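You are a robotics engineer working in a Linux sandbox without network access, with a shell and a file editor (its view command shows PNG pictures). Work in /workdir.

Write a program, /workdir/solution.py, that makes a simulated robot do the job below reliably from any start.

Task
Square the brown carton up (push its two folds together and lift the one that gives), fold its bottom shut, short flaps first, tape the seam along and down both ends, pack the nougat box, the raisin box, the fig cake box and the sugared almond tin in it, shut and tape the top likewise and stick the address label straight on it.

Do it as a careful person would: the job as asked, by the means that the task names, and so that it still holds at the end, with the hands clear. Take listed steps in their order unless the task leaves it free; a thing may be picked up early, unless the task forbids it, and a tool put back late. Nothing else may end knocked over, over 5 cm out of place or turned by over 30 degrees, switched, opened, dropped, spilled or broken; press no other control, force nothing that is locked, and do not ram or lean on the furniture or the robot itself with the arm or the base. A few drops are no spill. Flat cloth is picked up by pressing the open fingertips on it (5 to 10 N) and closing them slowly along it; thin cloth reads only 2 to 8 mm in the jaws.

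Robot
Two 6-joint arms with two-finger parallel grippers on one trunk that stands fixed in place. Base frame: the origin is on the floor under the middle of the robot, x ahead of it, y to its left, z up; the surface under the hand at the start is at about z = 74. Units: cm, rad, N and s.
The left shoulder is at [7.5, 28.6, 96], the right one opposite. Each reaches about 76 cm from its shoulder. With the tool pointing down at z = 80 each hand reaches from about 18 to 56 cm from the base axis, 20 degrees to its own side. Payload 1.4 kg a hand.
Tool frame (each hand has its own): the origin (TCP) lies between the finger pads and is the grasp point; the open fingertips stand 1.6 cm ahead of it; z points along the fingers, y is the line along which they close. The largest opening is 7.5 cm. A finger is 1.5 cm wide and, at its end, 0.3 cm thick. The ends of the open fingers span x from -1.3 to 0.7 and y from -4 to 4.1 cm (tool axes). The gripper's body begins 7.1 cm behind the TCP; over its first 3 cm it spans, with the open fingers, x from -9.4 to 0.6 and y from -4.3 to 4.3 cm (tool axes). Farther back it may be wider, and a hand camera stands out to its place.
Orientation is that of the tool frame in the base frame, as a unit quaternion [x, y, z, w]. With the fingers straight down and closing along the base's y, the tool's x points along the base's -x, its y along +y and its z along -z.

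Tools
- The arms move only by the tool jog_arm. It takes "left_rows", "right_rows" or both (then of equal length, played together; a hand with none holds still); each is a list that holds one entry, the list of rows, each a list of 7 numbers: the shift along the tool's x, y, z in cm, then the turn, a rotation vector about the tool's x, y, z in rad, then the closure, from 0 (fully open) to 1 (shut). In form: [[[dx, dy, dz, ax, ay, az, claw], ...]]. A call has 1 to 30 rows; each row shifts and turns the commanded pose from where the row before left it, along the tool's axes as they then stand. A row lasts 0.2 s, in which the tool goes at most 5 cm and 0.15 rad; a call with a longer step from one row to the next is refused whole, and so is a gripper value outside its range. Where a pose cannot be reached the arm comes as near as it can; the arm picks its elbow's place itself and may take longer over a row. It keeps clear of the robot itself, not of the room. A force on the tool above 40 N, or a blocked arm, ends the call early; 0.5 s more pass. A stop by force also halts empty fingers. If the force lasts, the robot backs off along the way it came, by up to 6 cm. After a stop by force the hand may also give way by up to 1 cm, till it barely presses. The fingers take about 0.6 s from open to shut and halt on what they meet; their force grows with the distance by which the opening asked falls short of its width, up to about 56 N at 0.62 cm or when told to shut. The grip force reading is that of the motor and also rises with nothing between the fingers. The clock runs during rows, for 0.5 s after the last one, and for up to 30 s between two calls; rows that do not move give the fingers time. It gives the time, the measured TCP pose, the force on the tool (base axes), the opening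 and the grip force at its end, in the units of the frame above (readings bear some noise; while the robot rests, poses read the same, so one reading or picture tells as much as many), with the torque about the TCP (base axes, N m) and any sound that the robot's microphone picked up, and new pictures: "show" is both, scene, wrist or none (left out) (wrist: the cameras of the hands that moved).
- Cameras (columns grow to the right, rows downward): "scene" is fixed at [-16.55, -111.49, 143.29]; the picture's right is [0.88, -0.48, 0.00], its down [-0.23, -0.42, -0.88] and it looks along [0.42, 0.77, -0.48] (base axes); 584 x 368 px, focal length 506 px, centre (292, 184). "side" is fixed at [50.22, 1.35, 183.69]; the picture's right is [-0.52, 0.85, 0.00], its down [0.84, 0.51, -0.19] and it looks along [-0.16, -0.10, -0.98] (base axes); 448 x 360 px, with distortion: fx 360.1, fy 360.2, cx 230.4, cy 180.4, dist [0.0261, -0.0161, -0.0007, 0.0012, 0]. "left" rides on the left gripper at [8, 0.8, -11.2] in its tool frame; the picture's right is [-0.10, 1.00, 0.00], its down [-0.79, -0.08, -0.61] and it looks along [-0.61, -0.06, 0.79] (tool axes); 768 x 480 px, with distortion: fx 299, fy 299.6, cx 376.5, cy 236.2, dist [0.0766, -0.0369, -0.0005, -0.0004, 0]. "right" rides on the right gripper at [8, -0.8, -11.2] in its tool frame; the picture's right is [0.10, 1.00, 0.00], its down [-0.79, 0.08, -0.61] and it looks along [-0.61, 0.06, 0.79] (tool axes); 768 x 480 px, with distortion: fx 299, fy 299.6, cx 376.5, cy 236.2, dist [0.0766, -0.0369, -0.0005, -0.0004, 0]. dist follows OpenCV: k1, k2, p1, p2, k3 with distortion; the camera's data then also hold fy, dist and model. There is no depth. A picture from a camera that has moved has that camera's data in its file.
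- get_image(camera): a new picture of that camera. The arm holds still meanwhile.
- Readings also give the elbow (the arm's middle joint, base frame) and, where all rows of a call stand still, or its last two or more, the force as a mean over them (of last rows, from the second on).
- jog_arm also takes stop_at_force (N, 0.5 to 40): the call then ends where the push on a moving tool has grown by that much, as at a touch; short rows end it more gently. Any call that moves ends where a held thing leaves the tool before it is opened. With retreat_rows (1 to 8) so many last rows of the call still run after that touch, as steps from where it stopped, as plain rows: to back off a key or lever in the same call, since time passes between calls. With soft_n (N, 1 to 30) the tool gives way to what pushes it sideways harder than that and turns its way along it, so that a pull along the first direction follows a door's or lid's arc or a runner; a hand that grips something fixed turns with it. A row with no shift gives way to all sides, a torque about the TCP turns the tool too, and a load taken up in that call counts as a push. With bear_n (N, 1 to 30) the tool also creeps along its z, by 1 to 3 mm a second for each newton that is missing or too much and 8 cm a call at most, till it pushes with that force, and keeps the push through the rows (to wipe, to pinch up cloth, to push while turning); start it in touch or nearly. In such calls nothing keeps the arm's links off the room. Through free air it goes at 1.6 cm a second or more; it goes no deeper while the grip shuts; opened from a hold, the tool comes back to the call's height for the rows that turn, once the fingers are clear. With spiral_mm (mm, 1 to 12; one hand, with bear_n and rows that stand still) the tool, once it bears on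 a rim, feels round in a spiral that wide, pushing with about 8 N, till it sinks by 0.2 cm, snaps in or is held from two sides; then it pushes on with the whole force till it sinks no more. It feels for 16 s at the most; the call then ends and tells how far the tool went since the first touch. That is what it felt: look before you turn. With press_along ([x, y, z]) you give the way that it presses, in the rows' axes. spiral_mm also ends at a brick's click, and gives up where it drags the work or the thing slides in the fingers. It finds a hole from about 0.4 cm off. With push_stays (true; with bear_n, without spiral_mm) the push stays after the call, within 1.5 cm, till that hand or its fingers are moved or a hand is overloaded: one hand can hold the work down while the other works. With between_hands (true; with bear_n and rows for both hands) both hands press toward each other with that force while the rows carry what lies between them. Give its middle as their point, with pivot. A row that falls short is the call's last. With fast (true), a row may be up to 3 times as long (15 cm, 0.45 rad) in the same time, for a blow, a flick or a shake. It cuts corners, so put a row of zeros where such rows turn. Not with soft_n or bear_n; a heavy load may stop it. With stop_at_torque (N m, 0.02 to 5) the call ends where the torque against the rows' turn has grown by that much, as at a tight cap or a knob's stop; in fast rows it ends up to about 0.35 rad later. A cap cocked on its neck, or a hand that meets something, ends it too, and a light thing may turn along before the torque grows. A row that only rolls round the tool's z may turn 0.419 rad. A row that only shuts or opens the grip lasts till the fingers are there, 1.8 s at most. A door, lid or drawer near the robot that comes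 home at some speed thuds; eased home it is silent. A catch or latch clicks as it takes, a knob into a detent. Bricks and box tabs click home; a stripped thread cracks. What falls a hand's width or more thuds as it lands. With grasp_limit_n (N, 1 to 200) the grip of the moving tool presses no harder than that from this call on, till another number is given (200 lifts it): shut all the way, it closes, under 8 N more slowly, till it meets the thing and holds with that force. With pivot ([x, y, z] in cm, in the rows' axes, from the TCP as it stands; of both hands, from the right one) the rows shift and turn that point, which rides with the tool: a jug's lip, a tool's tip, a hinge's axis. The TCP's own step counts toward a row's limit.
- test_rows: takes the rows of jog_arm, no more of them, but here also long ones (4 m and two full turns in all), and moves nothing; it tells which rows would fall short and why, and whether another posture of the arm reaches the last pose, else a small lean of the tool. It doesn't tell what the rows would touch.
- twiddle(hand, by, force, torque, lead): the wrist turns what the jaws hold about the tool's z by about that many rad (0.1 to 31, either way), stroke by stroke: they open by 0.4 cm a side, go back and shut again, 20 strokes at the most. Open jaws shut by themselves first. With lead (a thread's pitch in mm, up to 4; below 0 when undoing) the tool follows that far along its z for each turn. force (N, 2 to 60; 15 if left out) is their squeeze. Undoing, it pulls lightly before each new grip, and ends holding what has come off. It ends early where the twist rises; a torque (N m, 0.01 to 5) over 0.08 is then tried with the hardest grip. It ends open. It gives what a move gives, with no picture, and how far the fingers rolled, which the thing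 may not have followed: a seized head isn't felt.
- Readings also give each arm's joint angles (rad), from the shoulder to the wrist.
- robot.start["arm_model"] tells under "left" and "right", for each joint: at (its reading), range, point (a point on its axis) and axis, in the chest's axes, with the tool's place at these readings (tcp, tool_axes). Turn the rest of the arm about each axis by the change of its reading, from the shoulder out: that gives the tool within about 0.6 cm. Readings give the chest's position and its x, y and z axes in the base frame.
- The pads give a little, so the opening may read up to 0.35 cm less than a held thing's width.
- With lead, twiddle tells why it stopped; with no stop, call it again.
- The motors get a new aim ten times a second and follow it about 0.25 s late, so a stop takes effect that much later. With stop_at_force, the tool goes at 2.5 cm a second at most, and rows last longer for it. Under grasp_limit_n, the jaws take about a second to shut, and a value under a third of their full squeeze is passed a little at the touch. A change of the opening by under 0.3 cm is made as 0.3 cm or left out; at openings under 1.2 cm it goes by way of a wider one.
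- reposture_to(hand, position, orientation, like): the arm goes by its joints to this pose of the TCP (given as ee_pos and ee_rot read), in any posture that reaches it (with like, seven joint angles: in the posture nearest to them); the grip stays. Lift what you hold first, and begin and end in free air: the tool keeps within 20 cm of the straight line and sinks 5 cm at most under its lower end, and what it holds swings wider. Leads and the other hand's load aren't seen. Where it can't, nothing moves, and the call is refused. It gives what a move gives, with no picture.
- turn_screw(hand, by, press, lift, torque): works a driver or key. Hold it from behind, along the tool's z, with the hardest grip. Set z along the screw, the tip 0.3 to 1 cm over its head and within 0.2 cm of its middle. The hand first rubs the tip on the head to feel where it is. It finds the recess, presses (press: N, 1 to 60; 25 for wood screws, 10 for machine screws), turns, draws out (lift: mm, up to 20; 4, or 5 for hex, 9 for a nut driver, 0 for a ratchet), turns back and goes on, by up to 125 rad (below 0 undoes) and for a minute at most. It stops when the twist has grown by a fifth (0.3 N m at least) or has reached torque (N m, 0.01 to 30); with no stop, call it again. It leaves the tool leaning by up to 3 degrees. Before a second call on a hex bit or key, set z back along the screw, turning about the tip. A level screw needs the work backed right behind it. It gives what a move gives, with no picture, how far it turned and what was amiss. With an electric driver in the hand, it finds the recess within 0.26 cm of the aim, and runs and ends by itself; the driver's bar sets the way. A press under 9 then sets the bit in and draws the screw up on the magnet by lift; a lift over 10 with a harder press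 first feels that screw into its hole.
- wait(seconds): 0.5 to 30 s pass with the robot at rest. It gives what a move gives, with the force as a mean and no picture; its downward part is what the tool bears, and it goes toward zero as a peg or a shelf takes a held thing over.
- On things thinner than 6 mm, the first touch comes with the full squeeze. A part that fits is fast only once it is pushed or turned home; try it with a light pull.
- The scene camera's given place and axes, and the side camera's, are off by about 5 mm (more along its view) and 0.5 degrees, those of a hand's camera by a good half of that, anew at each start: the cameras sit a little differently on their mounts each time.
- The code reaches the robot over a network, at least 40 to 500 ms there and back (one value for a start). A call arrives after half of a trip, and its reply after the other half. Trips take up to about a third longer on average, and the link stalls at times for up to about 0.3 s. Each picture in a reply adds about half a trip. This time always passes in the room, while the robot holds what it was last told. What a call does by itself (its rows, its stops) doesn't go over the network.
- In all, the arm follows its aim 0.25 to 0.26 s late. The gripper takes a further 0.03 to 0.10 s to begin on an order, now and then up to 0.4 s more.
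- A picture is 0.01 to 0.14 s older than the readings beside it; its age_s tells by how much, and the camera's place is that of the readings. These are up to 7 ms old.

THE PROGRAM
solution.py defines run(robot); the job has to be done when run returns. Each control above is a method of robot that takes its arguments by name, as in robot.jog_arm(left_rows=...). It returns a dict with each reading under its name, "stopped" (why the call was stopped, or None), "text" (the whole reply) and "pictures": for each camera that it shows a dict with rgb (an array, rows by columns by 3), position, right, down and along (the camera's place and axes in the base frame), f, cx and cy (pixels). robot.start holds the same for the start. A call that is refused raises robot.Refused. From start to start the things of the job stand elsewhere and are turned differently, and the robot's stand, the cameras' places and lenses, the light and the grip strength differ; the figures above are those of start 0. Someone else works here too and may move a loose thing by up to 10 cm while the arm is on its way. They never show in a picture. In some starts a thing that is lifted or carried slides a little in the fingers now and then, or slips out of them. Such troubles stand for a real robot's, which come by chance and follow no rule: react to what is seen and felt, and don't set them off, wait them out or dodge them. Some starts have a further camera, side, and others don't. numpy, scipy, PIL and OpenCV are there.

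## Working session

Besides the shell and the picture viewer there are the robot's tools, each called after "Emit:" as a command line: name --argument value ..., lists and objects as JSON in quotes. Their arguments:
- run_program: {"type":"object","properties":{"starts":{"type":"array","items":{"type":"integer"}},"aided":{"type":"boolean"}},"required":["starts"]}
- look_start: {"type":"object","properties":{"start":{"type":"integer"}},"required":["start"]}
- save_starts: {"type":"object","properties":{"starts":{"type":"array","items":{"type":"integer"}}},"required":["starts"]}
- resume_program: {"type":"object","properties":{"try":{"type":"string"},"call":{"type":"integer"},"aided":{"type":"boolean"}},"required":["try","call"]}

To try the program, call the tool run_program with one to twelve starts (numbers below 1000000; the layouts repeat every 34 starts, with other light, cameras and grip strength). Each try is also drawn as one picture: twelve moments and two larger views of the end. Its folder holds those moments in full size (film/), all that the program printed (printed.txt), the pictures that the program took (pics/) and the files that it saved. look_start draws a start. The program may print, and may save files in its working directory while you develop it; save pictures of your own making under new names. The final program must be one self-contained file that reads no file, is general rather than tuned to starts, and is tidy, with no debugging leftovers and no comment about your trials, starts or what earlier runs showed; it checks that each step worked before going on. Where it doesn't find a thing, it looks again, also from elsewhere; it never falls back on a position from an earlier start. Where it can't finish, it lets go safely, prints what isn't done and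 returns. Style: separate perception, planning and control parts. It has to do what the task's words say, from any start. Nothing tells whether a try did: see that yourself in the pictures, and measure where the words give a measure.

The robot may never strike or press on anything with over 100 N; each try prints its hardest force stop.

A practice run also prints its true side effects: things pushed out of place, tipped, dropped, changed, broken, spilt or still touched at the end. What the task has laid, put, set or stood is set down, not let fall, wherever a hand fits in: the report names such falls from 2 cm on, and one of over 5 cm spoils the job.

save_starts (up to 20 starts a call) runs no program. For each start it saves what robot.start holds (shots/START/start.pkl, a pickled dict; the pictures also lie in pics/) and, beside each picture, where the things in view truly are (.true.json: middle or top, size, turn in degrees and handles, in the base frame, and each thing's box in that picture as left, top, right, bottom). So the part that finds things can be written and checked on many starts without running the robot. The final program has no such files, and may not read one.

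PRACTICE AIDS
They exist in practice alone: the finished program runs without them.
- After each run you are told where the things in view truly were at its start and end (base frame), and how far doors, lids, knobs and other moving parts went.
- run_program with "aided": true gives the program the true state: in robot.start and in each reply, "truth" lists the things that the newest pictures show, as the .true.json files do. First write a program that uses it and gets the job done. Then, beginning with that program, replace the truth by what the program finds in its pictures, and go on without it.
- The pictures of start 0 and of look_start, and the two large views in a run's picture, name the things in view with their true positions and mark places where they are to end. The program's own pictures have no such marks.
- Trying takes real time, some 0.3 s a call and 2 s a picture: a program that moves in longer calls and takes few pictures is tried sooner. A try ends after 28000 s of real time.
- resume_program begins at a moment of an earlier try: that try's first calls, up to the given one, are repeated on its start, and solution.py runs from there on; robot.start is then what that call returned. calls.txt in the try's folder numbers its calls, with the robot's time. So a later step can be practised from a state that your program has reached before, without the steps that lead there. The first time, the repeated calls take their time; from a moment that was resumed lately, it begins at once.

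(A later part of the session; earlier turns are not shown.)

```bash
cd /workdir; cat src/j_skills.py
```

```text
# ======================================================================================================================
# Control: the steps of the job
# ======================================================================================================================
class Skill:
    """Steps that share the rig, the eyes and the schedule."""
    ATTEMPTS = 5

    def __init__(self, rig, eyes):
        self.rig, self.eyes, self.world = rig, eyes, rig.world
        self.schedule, self.guesses, self.attempt = None, [], 0

    @property
    def flaps(self):
        return self.world.rest('carton')[1:]

    def insist(self, step, *arguments):
        """Takes a step; after trouble, frees the hands, looks again and takes it anew."""
        for self.attempt in range(self.ATTEMPTS):
            self.guesses = [self.world.guess('carton')]
            try:
                return step(*arguments)
            except Trouble:
                if self.attempt == self.ATTEMPTS - 1:
                    raise
            lost = self.back_off()
            self.eyes.seek('carton', self.guesses)
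            for name in lost:
                self.eyes.seek(name)

    def foresee(self, place=None, spread=0.8, flaps=(), **shape):
        """The carton is about to come to that place, with those flaps bent; after trouble it may or may not have."""
        self.world.expect('carton', place, spread, **shape)
        self.world.bent(dict(flaps))
        self.guesses.append(self.world.guess('carton'))

    def back_off(self):
        """Frees the hands from whatever they touch; what they carry stays in them. Gives the things that they have lost."""
        rig, world, lost = self.rig, self.world, []
        for hand, arm in rig.arms.items():
            arm.point = TIP
            with contextlib.suppress(Trouble):
                if not self.eyes.resting(hand):
                    rig.lift(0.5, hand)
                    rig.move(**{hand: ()}, rest=4)
                for name, (_, grip) in [item for item in world.held.items() if item[1][0] == hand and arm.gap < 1]:
                    fallen = rig.at(hand) @ grip.inv()
                    world.expect(name, on_table(*fallen.p[:2], fallen.yaw), 2.5, rest=())
                    arm.carry()
                    lost.append(name)
                if arm.weight:
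                    rig.move(**{hand: rig.at(hand).shifted(Z * 7)}, speed=6)
                elif not self.eyes.resting(hand):
                    if arm.aim.claw == 1 and arm.gap > 0.12:
                        rig.move(**{hand: max(1 - (arm.gap + 2) / FULL_GAP, 0)}, rest=3)
                    rig.move(**{hand: [rig.at(hand).ahead(-4), rig.at(hand).ahead(-6).shifted(Z * 2)]}, speed=6)
        return lost

    def fitted(self, plan):
        """The plan, suited to where its thing now is."""
        plan = copy.copy(plan)
        plan.follow(self.world)
        tune(self.world, [plan])
        return plan

    def approach(self, plan, stance, claw):
        """Brings the hands to stance(), which hangs on the plan; looks from there, and corrects both."""
        for _ in range(3):
            goals = stance()
            self.eyes.rest(*(hand for hand in HANDS if hand not in goals))
            order = sorted(goals, key=lambda hand: -self.rig.apart(hand, goals[hand]))
            if len(order) == 2 and self.rig.apart(order[0], goals[order[0]]) < 2:
                self.eyes.rest(order[1])
            for hand in order:
                self.rig.travel(hand, goals[hand], 1 if self.rig.arms[hand].weight else claw[hand] if isinstance(claw, dict) else claw)
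            if not self.eyes.see(plan.thing, *goals):
                self.eyes.seek(plan.thing)
            plan.follow(self.world)
            if all(norm(self.rig.goal(hand).p - pose.p) < 2 for hand, pose in stance().items()):
                return self.rig.reach(**stance())
        raise Trouble(f'the {plan.thing} does not keep its place')

    def pinch(self, force, *hands):
        self.rig.grip(force, *hands)
        check(all(0.1 < self.rig.gap(hand) < 1.0 for hand in hands), 'a flap is not between the fingers')

    def draw(self, move, width):
        """Pinches a thing and draws it over the table to the move's place."""
        rig, hand = self.rig, move.hand
        self.approach(move, lambda: {hand: (move.start @ move.grip).ahead(-5)}, 1 - move.OPENING / FULL_GAP)
        rig.reach(**{hand: move.start @ move.grip})
        rig.grip(30, hand)
        check(abs(rig.gap(hand) / width - 1) < 0.7, f'the {move.thing} is not between the fingers')
        self.world.expect(move.thing, move.place, 1.0)
        self.guesses.append(self.world.guess('carton'))
        rig.reach(**{hand: move.way() + [move.place @ move.grip]}, speed=7)
        rig.move(**{hand: 1 - (width + 2.6) / FULL_GAP}, rest=3)
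        rig.move(**{hand: (move.place @ move.grip).ahead(-5)})

    def bring(self, plan, hinge):
        """Draws the open carton to the plan's place, unless it stands well for it."""
        if not suits(self.world, plan):
            self.draw(best_of(self.world, Bringing.options(plan.place, self.world.place('carton'), hinge)), 0.5)


class Erecting(Skill):
    """From the flat carton to one that stands with its bottom up, and from there, once that is taped, to one with its top up."""

    def slide(self):
        rig, world = self.rig, self.world
        for _ in range(7):
            if suits(world, self.schedule.square):
                return
            stroke = Sliding(self.schedule.square.place, start=world.place('carton')).stroke(world)
            check(stroke, 'the flat carton cannot be slid')
            self.approach(stroke, lambda: stroke.pressing(0, 4), 1)
            hands, end = list(stroke.points), stroke.shares[-1]
            rig.reach(**stroke.pressing(0, 2))
            rig.move(**stroke.pressing(0, 0.7, stroke.PRESS), speed=3)
            self.foresee(stroke.pose(end), 1.5)
            rig.move(**{hand: [stroke.pressing(share, 0.7, stroke.PRESS)[hand] for share in stroke.shares] for hand in hands}, speed=6)
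            rig.track(**stroke.pressing(end, 0.7, stroke.PRESS), tries=2)
            rig.lift(5, *hands)
            check(self.eyes.see('carton', *hands), 'the flat carton is not to be seen')

    def square(self):
        plan = self.fitted(self.schedule.square)
        if plan.opened <= plan.AJAR:
            if plan.opened < 7:
                self.world.expect('carton', rest=())
                self.slide()
            plan = self.fitted(plan)
            self.crack(plan)
        if abs(plan.opened - 90) > 8:
            self.raise_wall(plan)
        check(abs(self.world.rest('carton')[0]) < 12, 'the carton does not stay square')

    def crack(self, plan):
        """Pins the lower side by the rim of a flap, feels for the right fold, pushes it in and raises it part way."""
        rig, ahead = self.rig, lambda distance: plan.fold.R[:, 0] * distance
        self.approach(plan, lambda: dict(left=plan.rim(-9, 2.5), right=plan.crack(0, 0, (-17.2, 2.5))), 0)
        rig.move(left=plan.rim(-8.7, 1.3), right=plan.crack(0, 0, (-16.7, 1.3)))
        rig.skim('left', ahead(1), 2.2, 0.55)
        pinned = rig.goal('left').shifted(ahead(0.6) - Z * 0.4)
        rig.move(left=[pinned, Push(pinned, ahead(1) - Z * 11, plan.LOWER_TIP)], speed=2, rest=2)
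        met = rig.skim('right', plan.fold.R[:, 1], 3.6, 0.3)
        check(met, 'the fold was not felt')
        flat, force = (plan.fold.inv() @ met @ plan.LOWER_TIP)[1:], 1 + 0.2 * self.attempt
        rig.move(right=plan.crack(0, force, flat), speed=2.5)
        rig.move(right=[plan.crack(angle, force, flat) for angle in (5, 15, 25, 35, 44, 53, 62)], speed=4, rest=10)
        rig.move(right=[plan.crack(44, 0, flat), plan.crack(30, 0, flat - (0.5, 0)), plan.crack(25, 0, flat - (3, 0))], speed=6)
        rig.move(left=[pinned.shifted(Z * 0.6), pinned.shifted(ahead(-2.8) + Z), pinned.shifted(ahead(-5.5) + Z * 2)], speed=6)
        self.foresee(rest=[65])
        self.world.belief.loosen('carton', (0, 0, 0, 8))

    def raise_wall(self, plan):
        """Pins the lower side, and bends the walls well past square till they stay square."""
        rig, world = self.rig, self.world
        self.approach(plan, lambda: dict(left=plan.pin(-9, 1.8), right=plan.under(plan.opened)), 1)
        check(plan.opened > plan.AJAR, 'the flat carton has not opened')
        pinned, first = plan.pin(-5.7, 0.6), min(plan.opened, 87) - 9
        rig.reach(left=plan.pin(-6.1, 1.5), speed=4)
        rig.move(left=[pinned, Push(pinned, Z * -9, plan.LEFT_TIP)], speed=3, rest=2)
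        rig.move(right=[plan.lift(angle) for angle in (first, 13, 25, 45, 65, 87) if angle >= first], speed=7)
        self.guesses = [(plan.place, 1.0, lying_carton, [shear]) for shear in (80, 60, 40, 20, 5)]
        for attempt in range(4):
            rig.move(right=[plan.lift(angle) for angle in np.linspace(87, 138, 4)], rest=10)
            rig.move(right=[plan.lift(angle, 0) for angle in (125, 105, 87, 68)], rest=2)
            if attempt:
                check(self.eyes.see('carton', *HANDS, guesses=self.guesses), 'the carton is not to be seen')
                if not 6 < world.rest('carton')[0] < 25:
                    break
        rig.move(left=[pinned.shifted(Z * 0.6), pinned.ahead(-3).shifted(Z * 0.6), pinned.ahead(-7).shifted(Z)], speed=5)

    def upend(self):
        self.roll_up(self.schedule.upend, BOTTOM_UP)

    def right(self):
        self.roll_up(self.schedule.right, TOP_UP)

    def roll_up(self, plan, hinge):
        """Rolls the lying carton onto its far end by its side flaps, taking a new grip half way."""
        rig, world = self.rig, self.world
        if len(world.rest('carton')) == 5:
            return
        if self.fitted(plan).lack > max(plan.lack + 1, 4.5):
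            self.draw(best_of(world, self.fitted(plan).bringings(world.place('carton'), plan.start)), 0.5)
        plan = self.fitted(plan)
        self.approach(plan, lambda: plan.rolled(0, False, 0, 3.6), 0.55)
        rig.reach(**plan.rolled(0, False), speed=5)
        self.pinch(10, *HANDS)
        self.foresee(plan.place, 1.2, shape=partial(standing_carton, hinge), rest=np.zeros(5))
        rig.both([plan.rolled(turn, False, 0.8) for turn in range(10, 50, 10)] + [plan.rolled(50, False, 0.3)])
        for hand in HANDS:
            rig.move(**{hand: 0.6}, rest=2)
            rig.reach(**{hand: plan.rolled(50, True, 0.3)[hand]}, speed=8)
            self.pinch(10, hand)
        rig.both([plan.rolled(turn, True, 1.0) for turn in range(60, 91, 10)] + [plan.rolled(90, True)], rest=2)
        rig.move(0.6, 0.6, rest=3)
        rig.both([plan.rolled(90, True, 0, 5)], speed=6)
        check(self.eyes.see('carton', *HANDS), 'the carton does not stand')

    def topple(self):
        """Lifts the upturned carton by its near end, so that it swings round, and lays it on its far wall."""
        rig, world, force = self.rig, self.world, 6.0
        if world.shapes['carton'] is toppled_carton:
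            return
        plan = self.fitted(self.schedule.topple)
        self.approach(plan, lambda: plan.taking(0.8, 0, 5), 0)
        rig.reach(**plan.taking(1.0))
        rig.move(**plan.taking(), speed=4)
        rig.move(**plan.taking(0, force), speed=3)
        self.foresee(plan.place, 1.5, shape=toppled_carton, rest=())
        rig.both([plan.lifting(share, force) for share in np.linspace(0.1, 1, 10)], speed=6, rest=6)
        rig.both([plan.lowering(ahead, z, 0, force) for ahead, z in ((5.5, 1.7), (2.5, 1.0), (0, 0))], speed=3)
        rig.move(**plan.lowering(0, 0, 0.6), speed=3)
        rig.both([plan.lowering(0, 0, 1.2, 0, 2), plan.lowering(0, 0, 1, 0, 6)])
        check(self.eyes.see('carton', *HANDS), 'the carton does not lie on its end wall')


class Closing(Skill):
    """Shuts the upper flaps, short ones first, and tapes the seam."""

    def crease(self, hinge, flap):
        """Bends a short flap in a pinch, so that its crease is no longer stiff."""
        rig = self.rig
        self.bring(self.schedule.tuck[hinge], hinge)
        plan = self.fitted(self.schedule.tuck[hinge])
        self.approach(plan, lambda: dict(left=plan.short_pinch(flap, 0, 5.8)), 0.4)
        if self.flaps[flap] > 18:
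            return
        rig.reach(left=plan.short_pinch(flap, 0), speed=8)
        self.pinch(45, 'left')
        self.foresee(flaps={flap: 28})
        rig.move(left=[plan.short_pinch(flap, angle) for angle in (13, 25, 40, 52)], rest=12)
        rig.move(left=plan.short_pinch(flap, 28))
        rig.move(left=0.6, rest=2)
        rig.move(left=[plan.short_pinch(flap, 28, 3), plan.short_pinch(flap, 20, 7)])

    def fold(self, plan, pair, force, angles, rests, place):
        """Pushes two facing flaps in at once, which spring back to about the rests (flap: angle); held between the hands
        from the second angle on, the carton is drawn to the place."""
        rig = self.rig
        self.approach(plan, lambda: pair(22, 0, 4.5, 1), 0.3)
        rig.move(**pair(22), speed=4)
        self.foresee(place, flaps=rests)
        for i, angle in enumerate(angles):
            plan.place = place if i > 1 else plan.place
            check(rig.track(**pair(angle, force), within=0.7) < 2.5, 'the flaps do not give')
        rig.wait(2.5)
        rig.relax(*HANDS)
        rest = min(rests.values())
        rig.both([pair(rest + 20), pair(rest, 0, 0, 1.5), pair(rest - 25, 0, 1, 2.2), pair(15, 0, 3.5, 2)])
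        seen = self.eyes.see('carton', *HANDS)
        check(seen and all(self.flaps[flap] > 0.7 * rest for flap in rests), 'the flaps have not stayed down')

    def fold_shorts(self, hinge):
        plan = self.fitted(self.schedule.tuck[hinge])
        self.fold(plan, plan.shorts, 3.1, (38, 55, 75, 98, 122 if hinge == BOTTOM_UP else 110), {0: 70, 2: 70}, plan.place)

    def take_long(self, plan, flap, place):
        """Pinches a long flap's end, and by it carries the carton to the place."""
        rig = self.rig
        taking = lambda: plan.long_pinch(flap, max(self.flaps[flap] - 3, 0), 6 * (flap == 3))
        self.approach(plan, lambda: dict(right=taking().ahead(-6.5)), 0.45)
        rig.reach(right=taking(), speed=8)
        rig.move(right=(plan.long_pinch(flap, 3, 2), 1), rest=5, grasp_limit_n=45)
        check(0.1 < rig.gap('right') < 1.0, 'a long flap is not between the fingers')
        shares = np.linspace(0, 1, 3 + int(plan.place.gap(place)[1] / 0.25))
        way = [plan.at(plan.place.toward(place, share).shifted(Z * 0.3)).long_pinch(flap, 3) for share in shares]
        self.foresee(place)
        rig.reach(right=way + [plan.at(place).long_pinch(flap, 3)], speed=8)
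        plan.place = place

    def bend_long(self, plan, flap, *angles):
        self.foresee(flaps={flap: 37, 0: 86, 2: 86})
        for angle in angles:
            self.rig.track(right=Push(plan.long_pinch(flap, angle, 2), -Z), tries=1)

    def leave_long(self, plan, flap):
        rig = self.rig
        rig.wait(3)
        rig.move(right=plan.long_pinch(flap, 42), speed=6)
        rig.move(right=0.65, rest=2)
        rig.move(right=plan.leaving(flap))
        check(self.eyes.see('carton', 'right') and self.flaps[flap] > plan.BENT, 'a long flap has not stayed in')

    def tuck(self, hinge):
        """Bends the near long flap in while the left fingers hold both short flaps down."""
        rig, plan = self.rig, copy.copy(self.schedule.tuck[hinge])
        if self.flaps[1] > plan.BENT:
            return
        plan.follow(self.world)
        self.take_long(plan, 1, self.schedule.tuck[hinge].place)
        rig.travel('left', plan.hold(2.5, 14, 5, 15), 1)
        rig.reach(left=[plan.hold(2.5, 5, 5, 8), plan.hold(3, -6, 4.5)], speed=8)
        rig.move(left=Push(plan.hold(3.2, -6, -1.2), Z * -2.5), speed=5)
        self.bend_long(plan, 1, 20, 38)
        rig.move(left=[plan.hold(3.2, -6, 2), plan.hold(3, 5, 3, 8), plan.hold(3, 16, 4, 15)])
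        self.bend_long(plan, 1, 54, 70)
        self.leave_long(plan, 1)

    def turn_and_bend(self, hinge):
        """Swings the carton lengthwise by its far long flap, and bends that in."""
        plan = copy.copy(self.schedule.seal[hinge])
        if self.flaps[3] > plan.BENT:
            return
        plan.follow(self.world)
        self.take_long(plan, 3, self.schedule.seal[hinge].place)
        self.bend_long(plan, 3, 25, 50, 70)
        self.leave_long(plan, 3)

    def fold_longs(self, hinge):
        station = self.schedule.seal[hinge]
        plan = self.fitted(station)
        self.fold(plan, plan.longs, 6.0, (45, 62, 64, 75, 84), {1: 51, 3: 51}, station.place)
        check(self.attempt > 1 or suits(self.world, station), 'the carton has left its place')


class Handling(Skill):
    """Takes things up, and sets them down."""

    def take(self, plan, force, width, weight, balls):
        rig, hand = self.rig, plan.hand
        self.world.expect(plan.thing)
        self.approach(plan, lambda: {hand: plan.hover}, 0)
        rig.reach(**{hand: plan.pose.shifted(Z * 2).ahead(-0.7)})
        rig.reach(**{hand: plan.pose}, speed=4)
        rig.grip(force, hand)
        check(abs(rig.gap(hand) - width) < 0.7, f'the {plan.thing} is not between the fingers')
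        rig.arms[hand].carry(weight, plan.grip.inv() @ (Z * 2.5), balls)
        self.world.take(plan.thing, hand, plan.grip)
        rig.move(**{hand: plan.pose.shifted(Z * 8)})

    def lower(self, hand, way):
        """Lowers what the hand carries along the way, and stops holding its weight."""
        rig = self.rig
        for pose in way[:-1]:
            rig.move(**{hand: pose}, speed=7)
            check(norm(rig.arms[hand].error) < 2.0, 'something is in the way')
            check(rig.gap(hand) > 1, 'the jaws are empty')
            rig.settle(hand, within=0.3, tries=1)
        rig.move(**{hand: way[-1]}, speed=3)
        rig.arms[hand].carry()
        rig.move(**{hand: ()})

    def set_down(self, plan):
        rig, hand = self.rig, plan.hand
        pose = plan.place @ self.world.place(plan.thing).inv()
        rig.travel(hand, pose.shifted(Z * 7))
        self.lower(hand, [pose.shifted(Z * z) for z in (2, 0.1)])
        self.world.expect(plan.thing, plan.place, rest=())
        rig.move(**{hand: 0}, rest=3)
        rig.move(**{hand: [pose.shifted(Z * 2).ahead(-0.7), pose.shifted(Z * 3).ahead(-4)]})


class Filling(Handling):
    """Moves the goods out of the way, and later into the carton."""

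    def take_goods(self, plan):
        self.take(plan, 22, GOODS[plan.thing][0][1], 1.2, goods_load(plan.thing, plan.grip))

    def any_grip(self, name):
        grips = [goods_grip(name, cos_sin(tilt)[1] + along, tilt) for along in (0, -1.5, 1.5)[:1 if name == TIN else 3]
                 for tilt in (0, 15, -15, 30, 45, 60)]
        return best_of(self.world, Fetching.options(self.world, name, grips))

    def park(self, name, for_long=True):
        world = self.world
        if name not in world.held:
            self.take_goods(self.any_grip(name))
        self.set_down(self.schedule.parking(world, name, for_long))

    def clear(self):
        """Parks the goods that are in the way, those first that are easiest to take."""
        waiting = set(GOODS)
        while names := [name for name in sorted(waiting) if self.schedule.in_the_way(self.world, name)]:
            name = min(names, key=lambda name: self.any_grip(name).lack)
            self.insist(self.park, name)
            waiting.remove(name)

    def pack(self, name):
        rig, world, plan = self.rig, self.world, copy.copy(self.schedule.pack)
        if world.swing(name) > plan.SWING:
            self.park(name, for_long=False)
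        if name not in world.held:
            self.bring(plan, TOP_UP)
            if self.schedule.packing_grip(world, name).lack > 2.5:
                self.park(name, for_long=False)
            self.take_goods(self.schedule.packing_grip(world, name))
        plan.follow(world)
        world.expect('carton', spread=0.4)
        self.approach(plan, lambda: dict(left=plan.way(name)[0] @ plan.grip(name)), 1)
        check(world.swing(name) <= plan.SWING, f'the {name} has swung round in the jaws')
        way = [foot @ plan.grip(name) for foot in plan.way(name)]
        self.lower('left', way[1:])
        world.remove(name)
        rig.move(left=1 - (GOODS[name][0][1] + 0.9) / FULL_GAP, rest=3)
        rig.move(left=way[-2::-1])


class Taping(Handling):
    """Rolls the tape up the far wall, along the seam and down the near wall, while the left hand holds the carton."""
    home = origin = None

    @property
    def parted(self):
        return self.rig.heard.rfind('snap') > self.rig.heard.rfind('rip')

    def roll(self, plan, *way, tries=1):
        """Leads the roller along the way; gives what it lacks of the end, in the carton's axes."""
        arm = self.rig.arms['right']
        arm.point = plan.grip.inv().p
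        if way[1:]:
            self.rig.move(right=[plan.roller(*at) for at in way[:-1]], speed=4)
        self.rig.track(tries, 0.4, 4, right=plan.roller(*way[-1]))
        error, arm.point = arm.error, TIP
        return error @ plan.place.R

    def roll_on_wall(self, plan, *way):
        """The same against an end wall, which may give way: the plan moves along with it, by the distance given back."""
        lack = self.roll(plan, *way)[0]
        self.rig.arms['right'].aim.trim -= 0.8 * lack * plan.place.R[:, 0]
        plan.place = plan.place @ Pose(X * -lack)
        return -lack

    def watch(self, plan, *hands):
        """Looks where the shut carton has got to."""
        self.foresee(plan.place, rest=(self.world.rest('carton')[0], 90, 88, 90, 88))
        if self.eyes.see('carton', *hands):
            plan.follow(self.world)

    def take_gun(self, plan):
        """Takes the gun up, drawing it nearer first if it lies too far off for the grip."""
        fetch = best_of(self.world, plan.gun_fetches(self.world.place('gun')), 1.5)
        if norm(fetch.place.p - self.world.place('gun').p) > 1:
            move = best_of(self.world, Drawing.options(fetch.place, self.world.place('gun')))
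            self.draw(move, HANDLE_WIDTH)
            self.origin = self.origin or move.start
        self.take(fetch, 200, HANDLE_WIDTH, 4.0, plan.gun_load())
        self.home = fetch

    def tape(self, hinge):
        rig, world, plan = self.rig, self.world, self.fitted(self.schedule.seal[hinge])
        if 'gun' not in world.held:
            self.take_gun(plan)
        world.expect('carton', spread=0.4)
        self.approach(plan, lambda: dict(left=plan.weigh(7), right=plan.roller(plan.END + 1.8, 3, 36)), 0.2)
        for z, force in ((3.6, 1), (2, 7), (0.2, plan.WEIGHT)):
            error = rig.track(2, left=plan.weigh(z, force))
        check(error < 1.5, 'the long flaps do not lie flat')
        felt = copy.copy(plan)
        self.lay_far_leg(felt)
        self.lay_far_half(plan, felt)
        self.lay_near_half(felt)
        self.push_on(felt, plan.pushed.place)
        self.lay_near_leg(felt)
        world.expect('carton', spread=1.0)
        views = self.eyes.see('carton', 'left')
        check(views and min(self.flaps[1::2]) > 75, 'the tape does not hold the flaps')

    def lay_leg(self, plan, side, stops, forces):
        """Rolls along the far (1) or near (-1) wall by the stops (z, slope), ever harder till the tape is heard running."""
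        wall, off = side * plan.END, side * (plan.END + 1.0)
        for force in forces:
            self.roll(plan, (off, *stops[0]), tries=3)
            self.rig.heard, yielded = '', 0.0
            for stop in (stops[0], *stops):
                yielded += self.roll_on_wall(plan, (wall, *stop, -side * force * (1 if abs(yielded) < 3 else 0.6)))
            if 'rip' in self.rig.heard:
                return
            self.roll(plan, (off + side * 0.5, *stops[-1]))
        raise Trouble('the tape does not take on an end wall')

    def lay_far_leg(self, plan):
        end, r = plan.END, plan.ROLLER
        self.roll(plan, (end + 1.8, 1, 28), (end + 1.8, 1 - plan.leg, 18))
        self.lay_leg(plan, 1, [(-plan.leg, 10), (-0.6 * plan.leg, 13), (-1.2, 20)], (4, 6, 8))
        self.roll(plan, (end + 0.3, 0.3, 28), tries=2)
        self.watch(plan, *HANDS)
        self.roll(plan, (end - 0.2 * r, r, 32), (end - r - 0.8, r + 0.5, 33), tries=2)

    def lay_seam(self, plan, *stops):
        for x, slope, press in stops:
            lack = self.roll(plan, (x, plan.ROLLER, slope, 0, press))
            check(abs(lack[1]) < 2.2 and lack[2] < 1.8, 'the roller has left the seam')
        check('rip' in self.rig.heard and 'snap' not in self.rig.heard, 'the tape does not run')
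        self.rig.heard = ''

    def lay_far_half(self, held, plan):
        """Rolls up to the left hand, which then lets go and looks where the carton is."""
        edge, stop = plan.END - plan.ROLLER, (plan.place.inv() @ held.place).p[0] + held.HALFWAY
        self.rig.heard = ''
        self.lay_seam(plan, (edge - 1.3, 30, 4), ((edge + stop) / 2 - 0.5, 23, 6), (stop, 17, 6))
        self.rig.move(left=held.release())
        self.watch(plan, *HANDS)

    def lay_near_half(self, plan):
        end, r = plan.END, plan.ROLLER
        self.lay_seam(plan, (-2, 28, 6), (-6.7, 39, 6), (r + 0.8 - end, 42, 5))
        self.roll(plan, (r + 0.6 - end, r + 0.6, 42), tries=3)
        self.roll(plan, (-end - 0.5, r, 42), (-end - 0.6, -0.8, 43))
        self.roll(plan, (-end - 0.5, -1.6, 43), tries=3)

    def push_on(self, plan, goal):
        """Pushes the carton on with the roller, to where the gun has room at the near wall."""
        start, distance = plan.place, (plan.place.inv() @ goal.p)[0]
        for share in np.linspace(0, 1, 6):
            plan.place = start @ Pose(X * distance * share)
            self.roll(plan, (-plan.END, -1.7 - 0.5 * share, 44 + 11 * share, plan.drag))
        self.foresee(plan.place)

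    def lay_near_leg(self, plan):
        """Rolls down the near wall while the left hand holds the carton, and tips the blade against it."""
        rig, end, leg = self.rig, plan.END, plan.leg
        rig.travel('left', plan.side_hold(4), 1)
        rig.reach(left=plan.side_hold(2))
        rig.move(left=plan.side_hold(0.2, plan.WEIGHT), speed=4)
        self.watch(plan, 'left')
        check(not self.parted, 'the tape has parted')
        self.lay_leg(plan, -1, [(-2, 55), (-1 - leg / 2, 55), (-leg, 55)], (6, 8.5, 11))
        for slope in (44, 37, 30):
            if not self.parted:
                self.roll(plan, (-end, -leg, slope, 4))
        self.roll(plan, (-end - 3.8, -leg, 35), (-end - 3.8, 2, 35))
        self.world.expect('carton', plan.place)
        rig.move(left=[plan.side_hold(1), plan.side_hold(3).ahead(-10)])

    def put_back(self, hinge=TOP_UP):
        """Lays the gun down where it was taken and, after its last use, pushes it to where it was drawn from."""
        if 'gun' in self.world.held:
            self.set_down(self.home)
        if hinge == TOP_UP and self.origin and (self.origin.gap(self.world.place('gun')) > vec(2.5, 0.25)).any():
            self.draw(best_of(self.world, Drawing.options(self.origin, self.world.place('gun'))), HANDLE_WIDTH)


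class Sticking(Skill):
    """Takes the label off its feeder and sticks it on the lid."""
    peeled = None

    def peel(self):
        rig, world = self.rig, self.world
        plan = self.peeled = self.fitted(Peeling())
        world.expect('feeder')
        self.approach(plan, lambda: dict(left=plan.pinch(5.5, 1)), 0.6)
        rig.reach(left=plan.pinch(2.6, 0.2), speed=5)
        rig.reach(left=plan.pinch(), speed=4)
        rig.grip(40, 'left')
        rig.move(left=plan.way(), speed=4)
        patch = np.array([(x, y, FEEDER_HEIGHT + 0.05) for x in np.arange(-1, 4.5) for y in np.arange(-2.5, 3)])
        check((world.colour(self.eyes.views('left'), 'white', plan.place @ patch) or 0) < 0.3, 'the label is still on the feeder')
        rig.arms['left'].carry(0.02, TIP, np.array([(0, 0, 4, 4.0), (0, 0, 8, 4.0)]))

    def stick(self):
        rig, world = self.rig, self.world
        plan = self.fitted(Labelling(yaw=self.peeled.yaw))
        world.expect('carton', spread=0.4)
        self.approach(plan, lambda: dict(left=plan.lay(-2.6, 9), right=plan.sweep(4, 4, 0, 9)), 1)
        rig.reach(left=[plan.lay(x, z) for x, z in ((-2.6, 6.2), (-3.5, 4), (-4.1, 2), (-4.3, 0.9))], speed=3)
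        rig.reach(right=[plan.sweep(3.5, 2.5), plan.sweep(3.5, 0.8)])
        rig.move(right=[plan.sweep(3.5, 0), plan.sweep(3.5, 0, 5)], speed=3, rest=2)
        rig.move(right=plan.sweep(1, 0, 5), speed=3)
        rig.arms['left'].carry()
        rig.move(left=(plan.lay(-4.3, 1.3), 0.85), rest=4)
        rig.move(left=[plan.lay(-7.4, 1.3), plan.lay(-9.9, 3.5)], speed=3)
        self.eyes.rest('left')
        rig.move(right=plan.sweep(-5, 0, 5), speed=3)
        rig.lift(6, 'right')
        spot = plan.place @ plan.SPOT
        world.put('label', partial(label_blocks, spot.p[2] - TABLE + 0.1), (*spot.p[:2], spot.yaw), (1.5, 1.0, 4.0))
        views = self.eyes.views(*HANDS)
        check(world.update(views, 'label') and world.update(views, 'carton'), 'the label is not on the lid')
        check(abs(wrap(world.place('label').yaw - world.place('carton').yaw)) < 8, 'the label is askew')
```

```bash
cd /workdir; cat src/k_job.py src/h_rig.py src/i_eyes.py; cat dev/x_job.py; cat tools/build.py
```

```text
# ======================================================================================================================
# The job
# ======================================================================================================================
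class Job:
    def __init__(self, robot):
        self.world = World()
        self.rig = Rig(robot, self.world)
        self.eyes = Eyes(self.rig, self.world)
        self.erecting, self.closing, self.filling, self.taping, self.sticking = self.skills = [
            skill(self.rig, self.eyes) for skill in (Erecting, Closing, Filling, Taping, Sticking)]

    def prepare(self):
        self.eyes.survey()
        schedule = Schedule(self.world)
        for skill in self.skills:
            skill.schedule = schedule

    def steps(self):
        """What is to be done, in words and as calls."""
        erecting, closing, filling, taping, sticking = self.skills
        step = lambda words, action, *arguments: (words, partial(action.__self__.insist, action, *arguments))
        shutting = lambda end, hinge: [
            step(f'crease one short {end} flap', closing.crease, hinge, 2),
            step(f'crease the other short {end} flap', closing.crease, hinge, 0),
            step(f'fold the short {end} flaps', closing.fold_shorts, hinge),
            step(f'bend one long {end} flap in', closing.tuck, hinge),
            step(f'bend the other long {end} flap in', closing.turn_and_bend, hinge),
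            step(f'fold the long {end} flaps', closing.fold_longs, hinge),
            step(f'tape the {end}', taping.tape, hinge),
            step('put the tape gun back', taping.put_back, hinge)]
        return [('find the things', self.prepare), ('clear the work area', filling.clear),
                step('square the carton up', erecting.square), step('stand it bottom up', erecting.upend),
                *shutting('bottom', BOTTOM_UP),
                step('lay it on its end', erecting.topple), step('stand it top up', erecting.right),
                *(step(f'pack the {name}', filling.pack, name) for name in Packing.SLOTS),
                *shutting('top', TOP_UP),
                step('take the label', sticking.peel), ('stick the label on', sticking.stick),
                ('clear the hands', partial(self.eyes.rest, *HANDS))]

    def let_go(self):
        """Sets down what the hands carry, and takes them out of the way."""
        self.taping.back_off()
        actions = [self.taping.put_back] + [partial(self.filling.park, name) for name in GOODS if name in self.world.held]
        for action in actions + [partial(self.eyes.rest, hand) for hand in HANDS]:
            with contextlib.suppress(Trouble):
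                action()


def run(robot):
    job = Job(robot)
    steps = job.steps()
    for done, (_, action) in enumerate(steps):
        try:
            action()
        except Trouble as trouble:
            job.let_go()
            print(f'Stopped: {trouble}. Not done: ' + '; '.join(words for words, _ in steps[done:-1]) + '.')
            return
    print('Done.')


# ======================================================================================================================
# Control: the arms and the cameras
# ======================================================================================================================
class Trouble(Exception):
    """A step has not gone as it should."""


def check(condition, trouble):
    if not condition:
        raise Trouble(trouble)


class Aim:
    """What an arm is asked for in one row: a reading, the joints' lead for its push, and the closure."""

    def __init__(self, pose, lead, claw):
        self.pose, self.lead, self.claw = pose, lead, claw
        self.command, self.drift, self.trim = pose, np.zeros(6), np.zeros(3)


class Arm:
    """One arm's readings, and the commands that bring its soft, rubbing joints where they are wanted."""

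    def __init__(self, hand):
        self.hand, self.aim, self.point = hand, None, TIP
        self.weight, self.weight_at, self.load = 0.0, TIP, np.zeros((0, 4))

    def read(self, reply):
        self.at = Pose(reply[self.hand + '_ee_pos'], Rotation.from_quat(reply[self.hand + '_ee_rot']).as_matrix())
        self.force, self.gap = np.array(reply[self.hand + '_contact_force'], float), reply[self.hand + '_finger_gap']
        if self.aim is None:
            self.aim = Aim(self.at, np.zeros(6), float(np.clip(1 - self.gap / FULL_GAP, 0, 1)))

    def carry(self, weight=0.0, at=TIP, balls=np.zeros((0, 4))):
        self.weight, self.weight_at, self.load = weight, at, balls

    def forget(self):
        """The robot has set its command to where the tool is."""
        self.aim = Aim(self.at, np.zeros(6), self.aim.claw)

    @property
    def error(self):
        """From the fingertips, or the point that works, to where it should be."""
        return self.aim.pose @ self.point - self.at @ self.point

    def command(self, aims):
        """Works out each aim's command, which leads the joints by their friction, the load and the push."""
        last, q_last = self.aim, solve_arm(self.hand, self.aim.pose)[0]
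        for aim_ in aims:
            q = solve_arm(self.hand, aim_.pose)[0]
            aim_.drift = np.clip(last.drift + (q - q_last) / 0.004, -1, 1)
            aim_.trim = last.trim * math.exp(-norm(aim_.pose.p - last.pose.p) / 15)
            friction = vec(0.004, 0.006 + 0.0002 * norm((aim_.pose.p - ARM_BASE[self.hand])[:2]), 0.009, 0.007, 0.008, 0.006)
            lead = friction * aim_.drift + aim_.lead + strain(self.hand, Push(aim_.pose, Z * self.weight, self.weight_at))
            aim_.command = (tool_pose(self.hand, q + lead) @ tool_pose(self.hand, q).inv() @ aim_.pose).shifted(aim_.trim)
            last, q_last = aim_, q
        return aims


class Rig:
    """Both arms and the cameras. Poses are the true ones; the world knows how they read."""

    def __init__(self, robot, world):
        self.robot, self.world, self.heard = robot, world, ''
        self.arms = {hand: Arm(hand) for hand in HANDS}
        self.take(robot.start)
        pictures = robot.start['pictures']
        self.fixed_cameras = [name for name in pictures if name not in HANDS]
        self.mounts = {hand: View(hand, pictures[hand]).pose.inv() @ self.arms[hand].at for hand in HANDS}

    def take(self, reply):
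        if 'left_ee_pos' in reply:
            for arm in self.arms.values():
                arm.read(reply)
        self.heard += str(reply.get('heard') or '')
        return reply

    def call(self, name, **arguments):
        try:
            return self.take(getattr(self.robot, name)(**arguments))
        except self.robot.Refused as refusal:
            raise Trouble(f'the robot refused a call ({refusal})') from None

    def wait(self, seconds):
        self.call('wait', seconds=seconds)

    def view(self, name, picture=None):
        """A new picture of that camera, or a given one, made ready for fitting."""
        view = View(name, picture or self.call('get_image', camera=name)['pictures'][name])
        view.arms = [block for hand in HANDS for block in arm_blocks(hand, self.at(hand), self.arms[hand].gap)]
        if name in HANDS:
            view.tool = view.pose @ self.mounts[name]
            seen_from = view.tool @ self.at(name).inv()
            view.arms = [block.moved(seen_from) for block in view.arms]
        self.world.balance(view)
        return view

    def at(self, hand):
        return self.world.tool(hand, self.arms[hand].at)

    def goal(self, hand):
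        return self.world.tool(hand, self.arms[hand].aim.pose)

    def gap(self, hand):
        return self.arms[hand].gap

    def move(self, left=None, right=None, speed=8.0, rest=1, **options):
        """Follows waypoints: each a pose or push, a closure, or a pair of both. Then rests for some rows."""
        ways = {hand: way if isinstance(way, list) else [way] for hand, way in zip(HANDS, (left, right)) if way is not None}
        tracks = {hand: [self.arms[hand].aim] for hand in ways}
        for i in range(max(map(len, ways.values()))):
            ends = {hand: self.next_aim(hand, tracks[hand][-1], way[i] if i < len(way) else ()) for hand, way in ways.items()}
            count = math.ceil(max(self.rows_between(tracks[hand][-1], end, speed) for hand, end in ends.items()))
            for hand, end in ends.items():
                start = tracks[hand][-1]
                tracks[hand] += [Aim(start.pose.toward(end.pose, t), start.lead + (end.lead - start.lead) * t, end.claw)
                                 for t in np.linspace(0, 1, count + 1)[1:]]
        self.play({hand: track[1:] for hand, track in tracks.items()}, rest, options)

    def both(self, stances, **how):
        self.move([stance['left'] for stance in stances], [stance['right'] for stance in stances], **how)

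    def next_aim(self, hand, last, waypoint):
        pose, lead, claw = last.pose, last.lead, last.claw
        for part in waypoint if isinstance(waypoint, tuple) else (waypoint,):
            if isinstance(part, Pose):
                pose, lead = self.world.reading(hand, part), strain(hand, part)
            else:
                claw = float(part)
        return Aim(pose, lead, claw)

    @staticmethod
    def rows_between(start, end, speed):
        distance, angle = start.pose.gap(end.pose)
        return max(1, 5 * distance / speed - 1e-6, angle / 0.1, abs(end.lead - start.lead).max() / 0.02)

    def play(self, tracks, rest, options):
        """Sends the aims as rows, both hands' together, in calls of 30 at most."""
        tracks = {hand: self.arms[hand].command(track + [copy.copy(track[-1]) for _ in range(rest)]) for hand, track in tracks.items()}
        steps, last = [], {hand: self.arms[hand].aim for hand in tracks}
        for aims in (dict(zip(tracks, row)) for row in zip(*tracks.values())):
            count = math.ceil(max(1, *(np.max(last[hand].command.gap(aims[hand].command) / vec(4.9, 0.148)) for hand in aims)))
            for t in np.linspace(0, 1, count + 1)[1:]:
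                steps.append({hand: copy.copy(aims[hand]) for hand in aims})
                for hand in aims:
                    steps[-1][hand].command = last[hand].command.toward(aims[hand].command, t)
            last = aims
        for part in np.array_split(steps, math.ceil(len(steps) / 30)):
            self.jog(part, options)

    def jog(self, steps, options):
        rows = {}
        for hand in steps[0]:
            aims = [self.arms[hand].aim] + [step[hand] for step in steps]
            changes = [(a.command.inv() @ b.command, b.claw) for a, b in zip(aims, aims[1:])]
            rows[hand + '_rows'] = [[[*map(float, d.p), *map(float, rotvec(d.R)), claw] for d, claw in changes]]
        reply = self.call('jog_arm', **rows, **options)
        for hand, aim_ in steps[-1].items():
            self.arms[hand].aim = aim_
        short = {hand: norm(self.arms[hand].error) for hand in steps[0] if hand + ' hand out of reach' in reply['text']}
        for hand in HANDS if reply['stopped'] else short:
            self.arms[hand].forget()
        check(not reply['stopped'], reply['stopped'])
        check(max(short.values(), default=0) < 2.5, 'a hand fell short of its goal')

    def grip(self, force, *hands):
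        """Shuts the jaws."""
        self.move(**dict.fromkeys(hands, 1), rest=6, grasp_limit_n=force)

    def settle(self, *hands, within=0.15, tries=2):
        """In free air: trims the commands till the tools stand at their goals."""
        for _ in range(tries):
            off = [hand for hand in hands if within < norm(self.arms[hand].error) < 2.2]
            for hand in off:
                self.arms[hand].aim.trim = self.arms[hand].aim.trim + self.arms[hand].error
            if off:
                self.move(**dict.fromkeys(off, ()))

    def reach(self, speed=6.0, **ways):
        """Moves through free air and settles."""
        self.move(**ways, speed=speed)
        self.settle(*ways)

    def track(self, tries=3, within=0.5, speed=6.0, **goals):
        """In touch: goes to the goals and leans the commands on till the tools are there; gives the error left."""
        for _ in range(tries):
            self.move(**goals, speed=speed)
            error = max(norm(self.arms[hand].error) for hand in goals)
            for hand in goals:
                self.arms[hand].aim.trim = self.arms[hand].aim.trim + 0.8 * self.arms[hand].error
            if error < within:
                break
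        return error

    def relax(self, *hands):
        """Takes back what tracking has added to the commands."""
        for hand in hands:
            self.arms[hand].aim.trim = np.zeros(3)

    def lift(self, height, *hands):
        """Stops pushing, where the tools have got to, and raises them."""
        self.relax(*hands)
        self.move(**{hand: [self.at(hand).shifted(Z * z) for z in (0.4, height)] for hand in hands})

    def room(self, hand, gap=None, save=()):
        """The arm's room, with its jaws that far open, among the things, save the named ones, and beside the other arm."""
        balls = lambda arm, opening=None: np.r_[hand_balls(arm.gap if opening is None or arm.weight else opening), arm.load]
        idle = Room(self.world, other(hand), balls(self.arms[other(hand)]))
        centres, radii = idle.balls(solve_arm(other(hand), self.arms[other(hand)].at)[0])
        return Room(self.world, hand, balls(self.arms[hand], gap), self.world.blocks(*save), (centres[0], radii))

    def apart(self, hand, goal):
        """The room between the arms if this one went to the goal."""
        reads = {side: self.world.reading(hand, goal) if side == hand else self.arms[side].at for side in HANDS}
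        return arms_apart(*(solve_arm(side, read)[0] for side, read in reads.items()))[0]

    def travel(self, hand, goal, claw=None, save=()):
        """Goes to the goal by a way that keeps clear of everything."""
        arm = self.arms[hand]
        claw = arm.aim.claw if claw is None else claw
        room = self.room(hand, FULL_GAP * (1 - claw), save)
        read = self.world.reading(hand, goal)
        start, (end, stretch) = solve_arm(hand, arm.aim.pose)[0], solve_arm(hand, read)
        check(min(stretch, *(end - JOINT_LOW), *(JOINT_HIGH - end)) > 0, f'the {hand} hand cannot reach its place')
        path = next(filter(None, (room.route(start, end, spare) for spare in (5, 3, 1.5, 0.6))), None)
        check(path, f'there is no way for the {hand} hand')
        self.play({hand: [Aim(pose, np.zeros(6), claw) for pose in room.paced(path)]}, 1, {})

    def feel(self, hand, way, reach):
        """Creeps along a line till something holds the tool back, and gives the pose on the line at which it does."""
        arm, start, idle = self.arms[hand], self.goal(hand), self.arms[hand].force
        for gone in np.arange(0.25, reach, 0.25):
            if arm.error @ way < 0.36:
                arm.aim.trim = arm.aim.trim + 0.7 * (arm.error - way * (arm.error @ way))
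            self.move(**{hand: start.shifted(way * gone)}, speed=2.5)
            if arm.error @ way > 0.6 or (idle - arm.force) @ way > 3.5:
                return self.goal(hand).shifted(-way * (arm.error @ way))
        raise Trouble(f'the {hand} hand felt nothing')

    def skim(self, hand, way, reach, hover):
        """Touches the table, then creeps along just over it; gives the pose at which an edge stops it, or None."""
        arm = self.arms[hand]
        self.settle(hand)
        idle, gone = arm.force, 0.0
        start = self.feel(hand, -Z, 3.0).shifted(Z * hover)
        self.move(**{hand: [start.shifted(Z * 0.8), start.shifted(Z * 0.15)]}, speed=4)
        for _ in range(math.ceil(reach / 0.3) + 6):
            load, error = arm.force - idle, start.shifted(way * gone) @ TIP - self.at(hand) @ TIP
            if load[2] > 4 and error[2] > 0.12:
                arm.aim.trim = arm.aim.trim + Z * 0.3
            elif gone > 0.5 and (error @ way > 0.7 or -load @ way > 3.5):
                return start.shifted(way * (gone - error @ way))
            else:
                arm.aim.trim = arm.aim.trim + Z * 0.7 * (error[2] if gone else error[2] + 0.1)
                gone += 0.3
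            if gone > reach:
                break
            self.move(**{hand: start.shifted(way * gone)}, speed=2.5)
        return None


def look_pose(hand, x, y, z, yaw, tilt, roll):
    """A pose of the left hand from which it looks over the table, or the like one of the right hand."""
    side = 1 if hand == 'left' else -1
    return tip_at((x, side * (y + 4) - 4, z), down(side * yaw, tilt) @ rot(Z, side * roll))


class Eyes:
    """Takes pictures, from the places that it takes, and brings the world up to date with them."""
    REST = (28, 30, 101, -15, 18, 0)
    ROUNDS = ([(36, 28, 97, 0, 8, 0), (38, 24, 95, -20, 20, 70), (47, 14, 95, -22, 42, 0), (40, 18, 96, -10, 15, -70), REST],
              [(46, 36, 99, 5, 30, 0), (44, 8, 99, -25, 25, -40), (32, 14, 97, -20, 2, 30), REST])

    def __init__(self, rig, world):
        self.rig, self.world = rig, world

    def rest(self, *hands):
        for hand in hands:
            if not self.resting(hand):
                self.rig.travel(hand, look_pose(hand, *self.REST))

    def resting(self, hand):
        return norm(self.rig.goal(hand).p - look_pose(hand, *self.REST).p) < 2

    def views(self, *hands):
        return [self.rig.view(name) for name in (*hands, *self.rig.fixed_cameras)]

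    def see(self, name, *hands, guesses=()):
        """Looks at a thing with these hands' cameras and the fixed ones; gives the views, or None if it does not show."""
        views = self.views(*hands)
        return views if self.world.update(views, name, guesses) else None

    def seek(self, name, guesses=()):
        """Looks for a thing from one place after another, with the hands that are empty."""
        hands = [hand for hand in HANDS if not self.rig.arms[hand].weight]
        for look in (self.REST, *self.ROUNDS[0][:-1], *self.ROUNDS[1][:-1]):
            for hand in hands:
                with contextlib.suppress(Trouble):
                    self.rig.travel(hand, look_pose(hand, *look[:2], max(look[2], 101), *look[3:]), 0)
            if self.see(name, *hands, guesses=guesses):
                return
        raise Trouble(f'the {name} is not to be seen')

    def survey(self):
        """Finds all the things, and on the way learns how far the hands are from their readings."""
        rig, world = self.rig, self.world
        first = [rig.view(name, picture) for name, picture in rig.robot.start['pictures'].items()]
        for name in ('carton', 'table', 'poster'):
            world.find(first, name)
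        for looks in self.ROUNDS:
            views = {hand: [] for hand in HANDS}
            for look in looks:
                for hand in HANDS[::-1]:
                    rig.travel(hand, look_pose(hand, *look), 0)
                    views[hand].append(rig.view(hand))
                if world.shapes:
                    world.learn(world.fit([views[hand][-1] for hand in HANDS], list(world.shapes)))
            fixed = self.views()
            for name in (name for name in LOOKS if name not in world.shapes):
                world.find(views['left' if name in ('table', 'feeder', *GOODS) else 'right'] + fixed, name)
            if len(world.shapes) == len(LOOKS):
                world.floor = TABLE
                return
        raise Trouble('not found: ' + ', '.join(name for name in LOOKS if name not in world.shapes))
STOP = None
REPLAN = 0
PATIENCE = 1
TROUBLES = [0]
_back_off = Skill.back_off
def _dback(self):
    TROUBLES[0] += 1
    say('RETRY after', str(sys.exc_info()[1]))
    if TROUBLES[0] > PATIENCE: raise SystemError('out of patience')
    return _back_off(self)
Skill.back_off = _dback
def run(robot):
    job = Job(robot); _truths(robot.start)
    since = restore(job)
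    if since and int(since) > 0:
        S = job.taping.schedule
        for p in [*vars(S).values(), *S.seal.values(), *S.tuck.values()]:
            if isinstance(p, Plan):
                for k, (usual, _) in p.FREE.items(): vars(p).setdefault(k, usual)
    if since and REPLAN:
        S = job.taping.schedule
        for hinge, x, sequel in ((BOTTOM_UP, 45, Toppling.starting), (TOP_UP, 47, Labelling))[(int(since) > 8) + (int(since) > 22):]:
            S.seal[hinge] = Sealing(on_table(x, -12, 0), hinge=hinge, sequel=sequel); tune(job.world, [S.seal[hinge]], vec(5, 6, 10))
        if int(since) <= 12:
            S.topple = Toppling(on_table(51, -4, 0), start=S.seal[BOTTOM_UP].pushed.place @ Pose(X)); tune(job.world, [S.topple], vec(5, 6, 10))
            S.right = Righting(on_table(44, -4, 10), start=S.topple.place); tune(job.world, [S.right], vec(5, 6, 10))
    try:
        for i, (words, action) in enumerate(job.steps()):
            if since and i < int(since): continue
            if i == STOP: break
            mark(job, str(i)); say('>>', words)
            action()
        else:
            print('Done.')
    except Exception as e:
        say('END', i, words, repr(e)[:200], ' '.join('%s:%d' % (f.name, f.lineno) for f in traceback.extract_tb(e.__traceback__)[-5:]), loud=True)
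    mark(job, 'end' if i != STOP else str(i))
#!/usr/bin/env python3
# build.py final | dev/x.py [run:mark | run_start:mark ...] [NAME=value ...]  -> solution.py
import sys,pickle,base64,zlib,glob
src=''.join(open(f).read() for f in sorted(glob.glob('/workdir/src/[a-z]_*.py')))
if sys.argv[1]!='final':
    res,extra=[],''
    for a in sys.argv[2:]:
        if '=' in a: extra+=a+'\n'; continue
        r,m=a.split(':'); r=(r.split('_')+['*'])[:2]
        d=glob.glob('/workdir/runs/%03d_start%s'%(int(r[0]),r[1]))[0]
        s=pickle.load(open(d+'/states.pkl','rb'))[m]
        L=[x for x in pickle.load(open(d+'/log.pkl','rb')) if x['call']<=s['call'] and 'left_ee_pos' in x]
        if 'key' not in s: s['key']=(L[-1]['time'],L[-1]['left_ee_pos'],L[-1]['right_ee_pos'])
        res.append(s); print('resume',d.split('/')[-1],s['call'])
    src+=open('/workdir/dev/dbg.py').read()+'\nRESUME = %r\n'%base64.b64encode(zlib.compress(pickle.dumps(res))).decode()+open(sys.argv[1]).read()+extra
compile(src,'solution.py','exec'); open('/workdir/solution.py','w').write(src); print(len(src.splitlines()),'lines')
```

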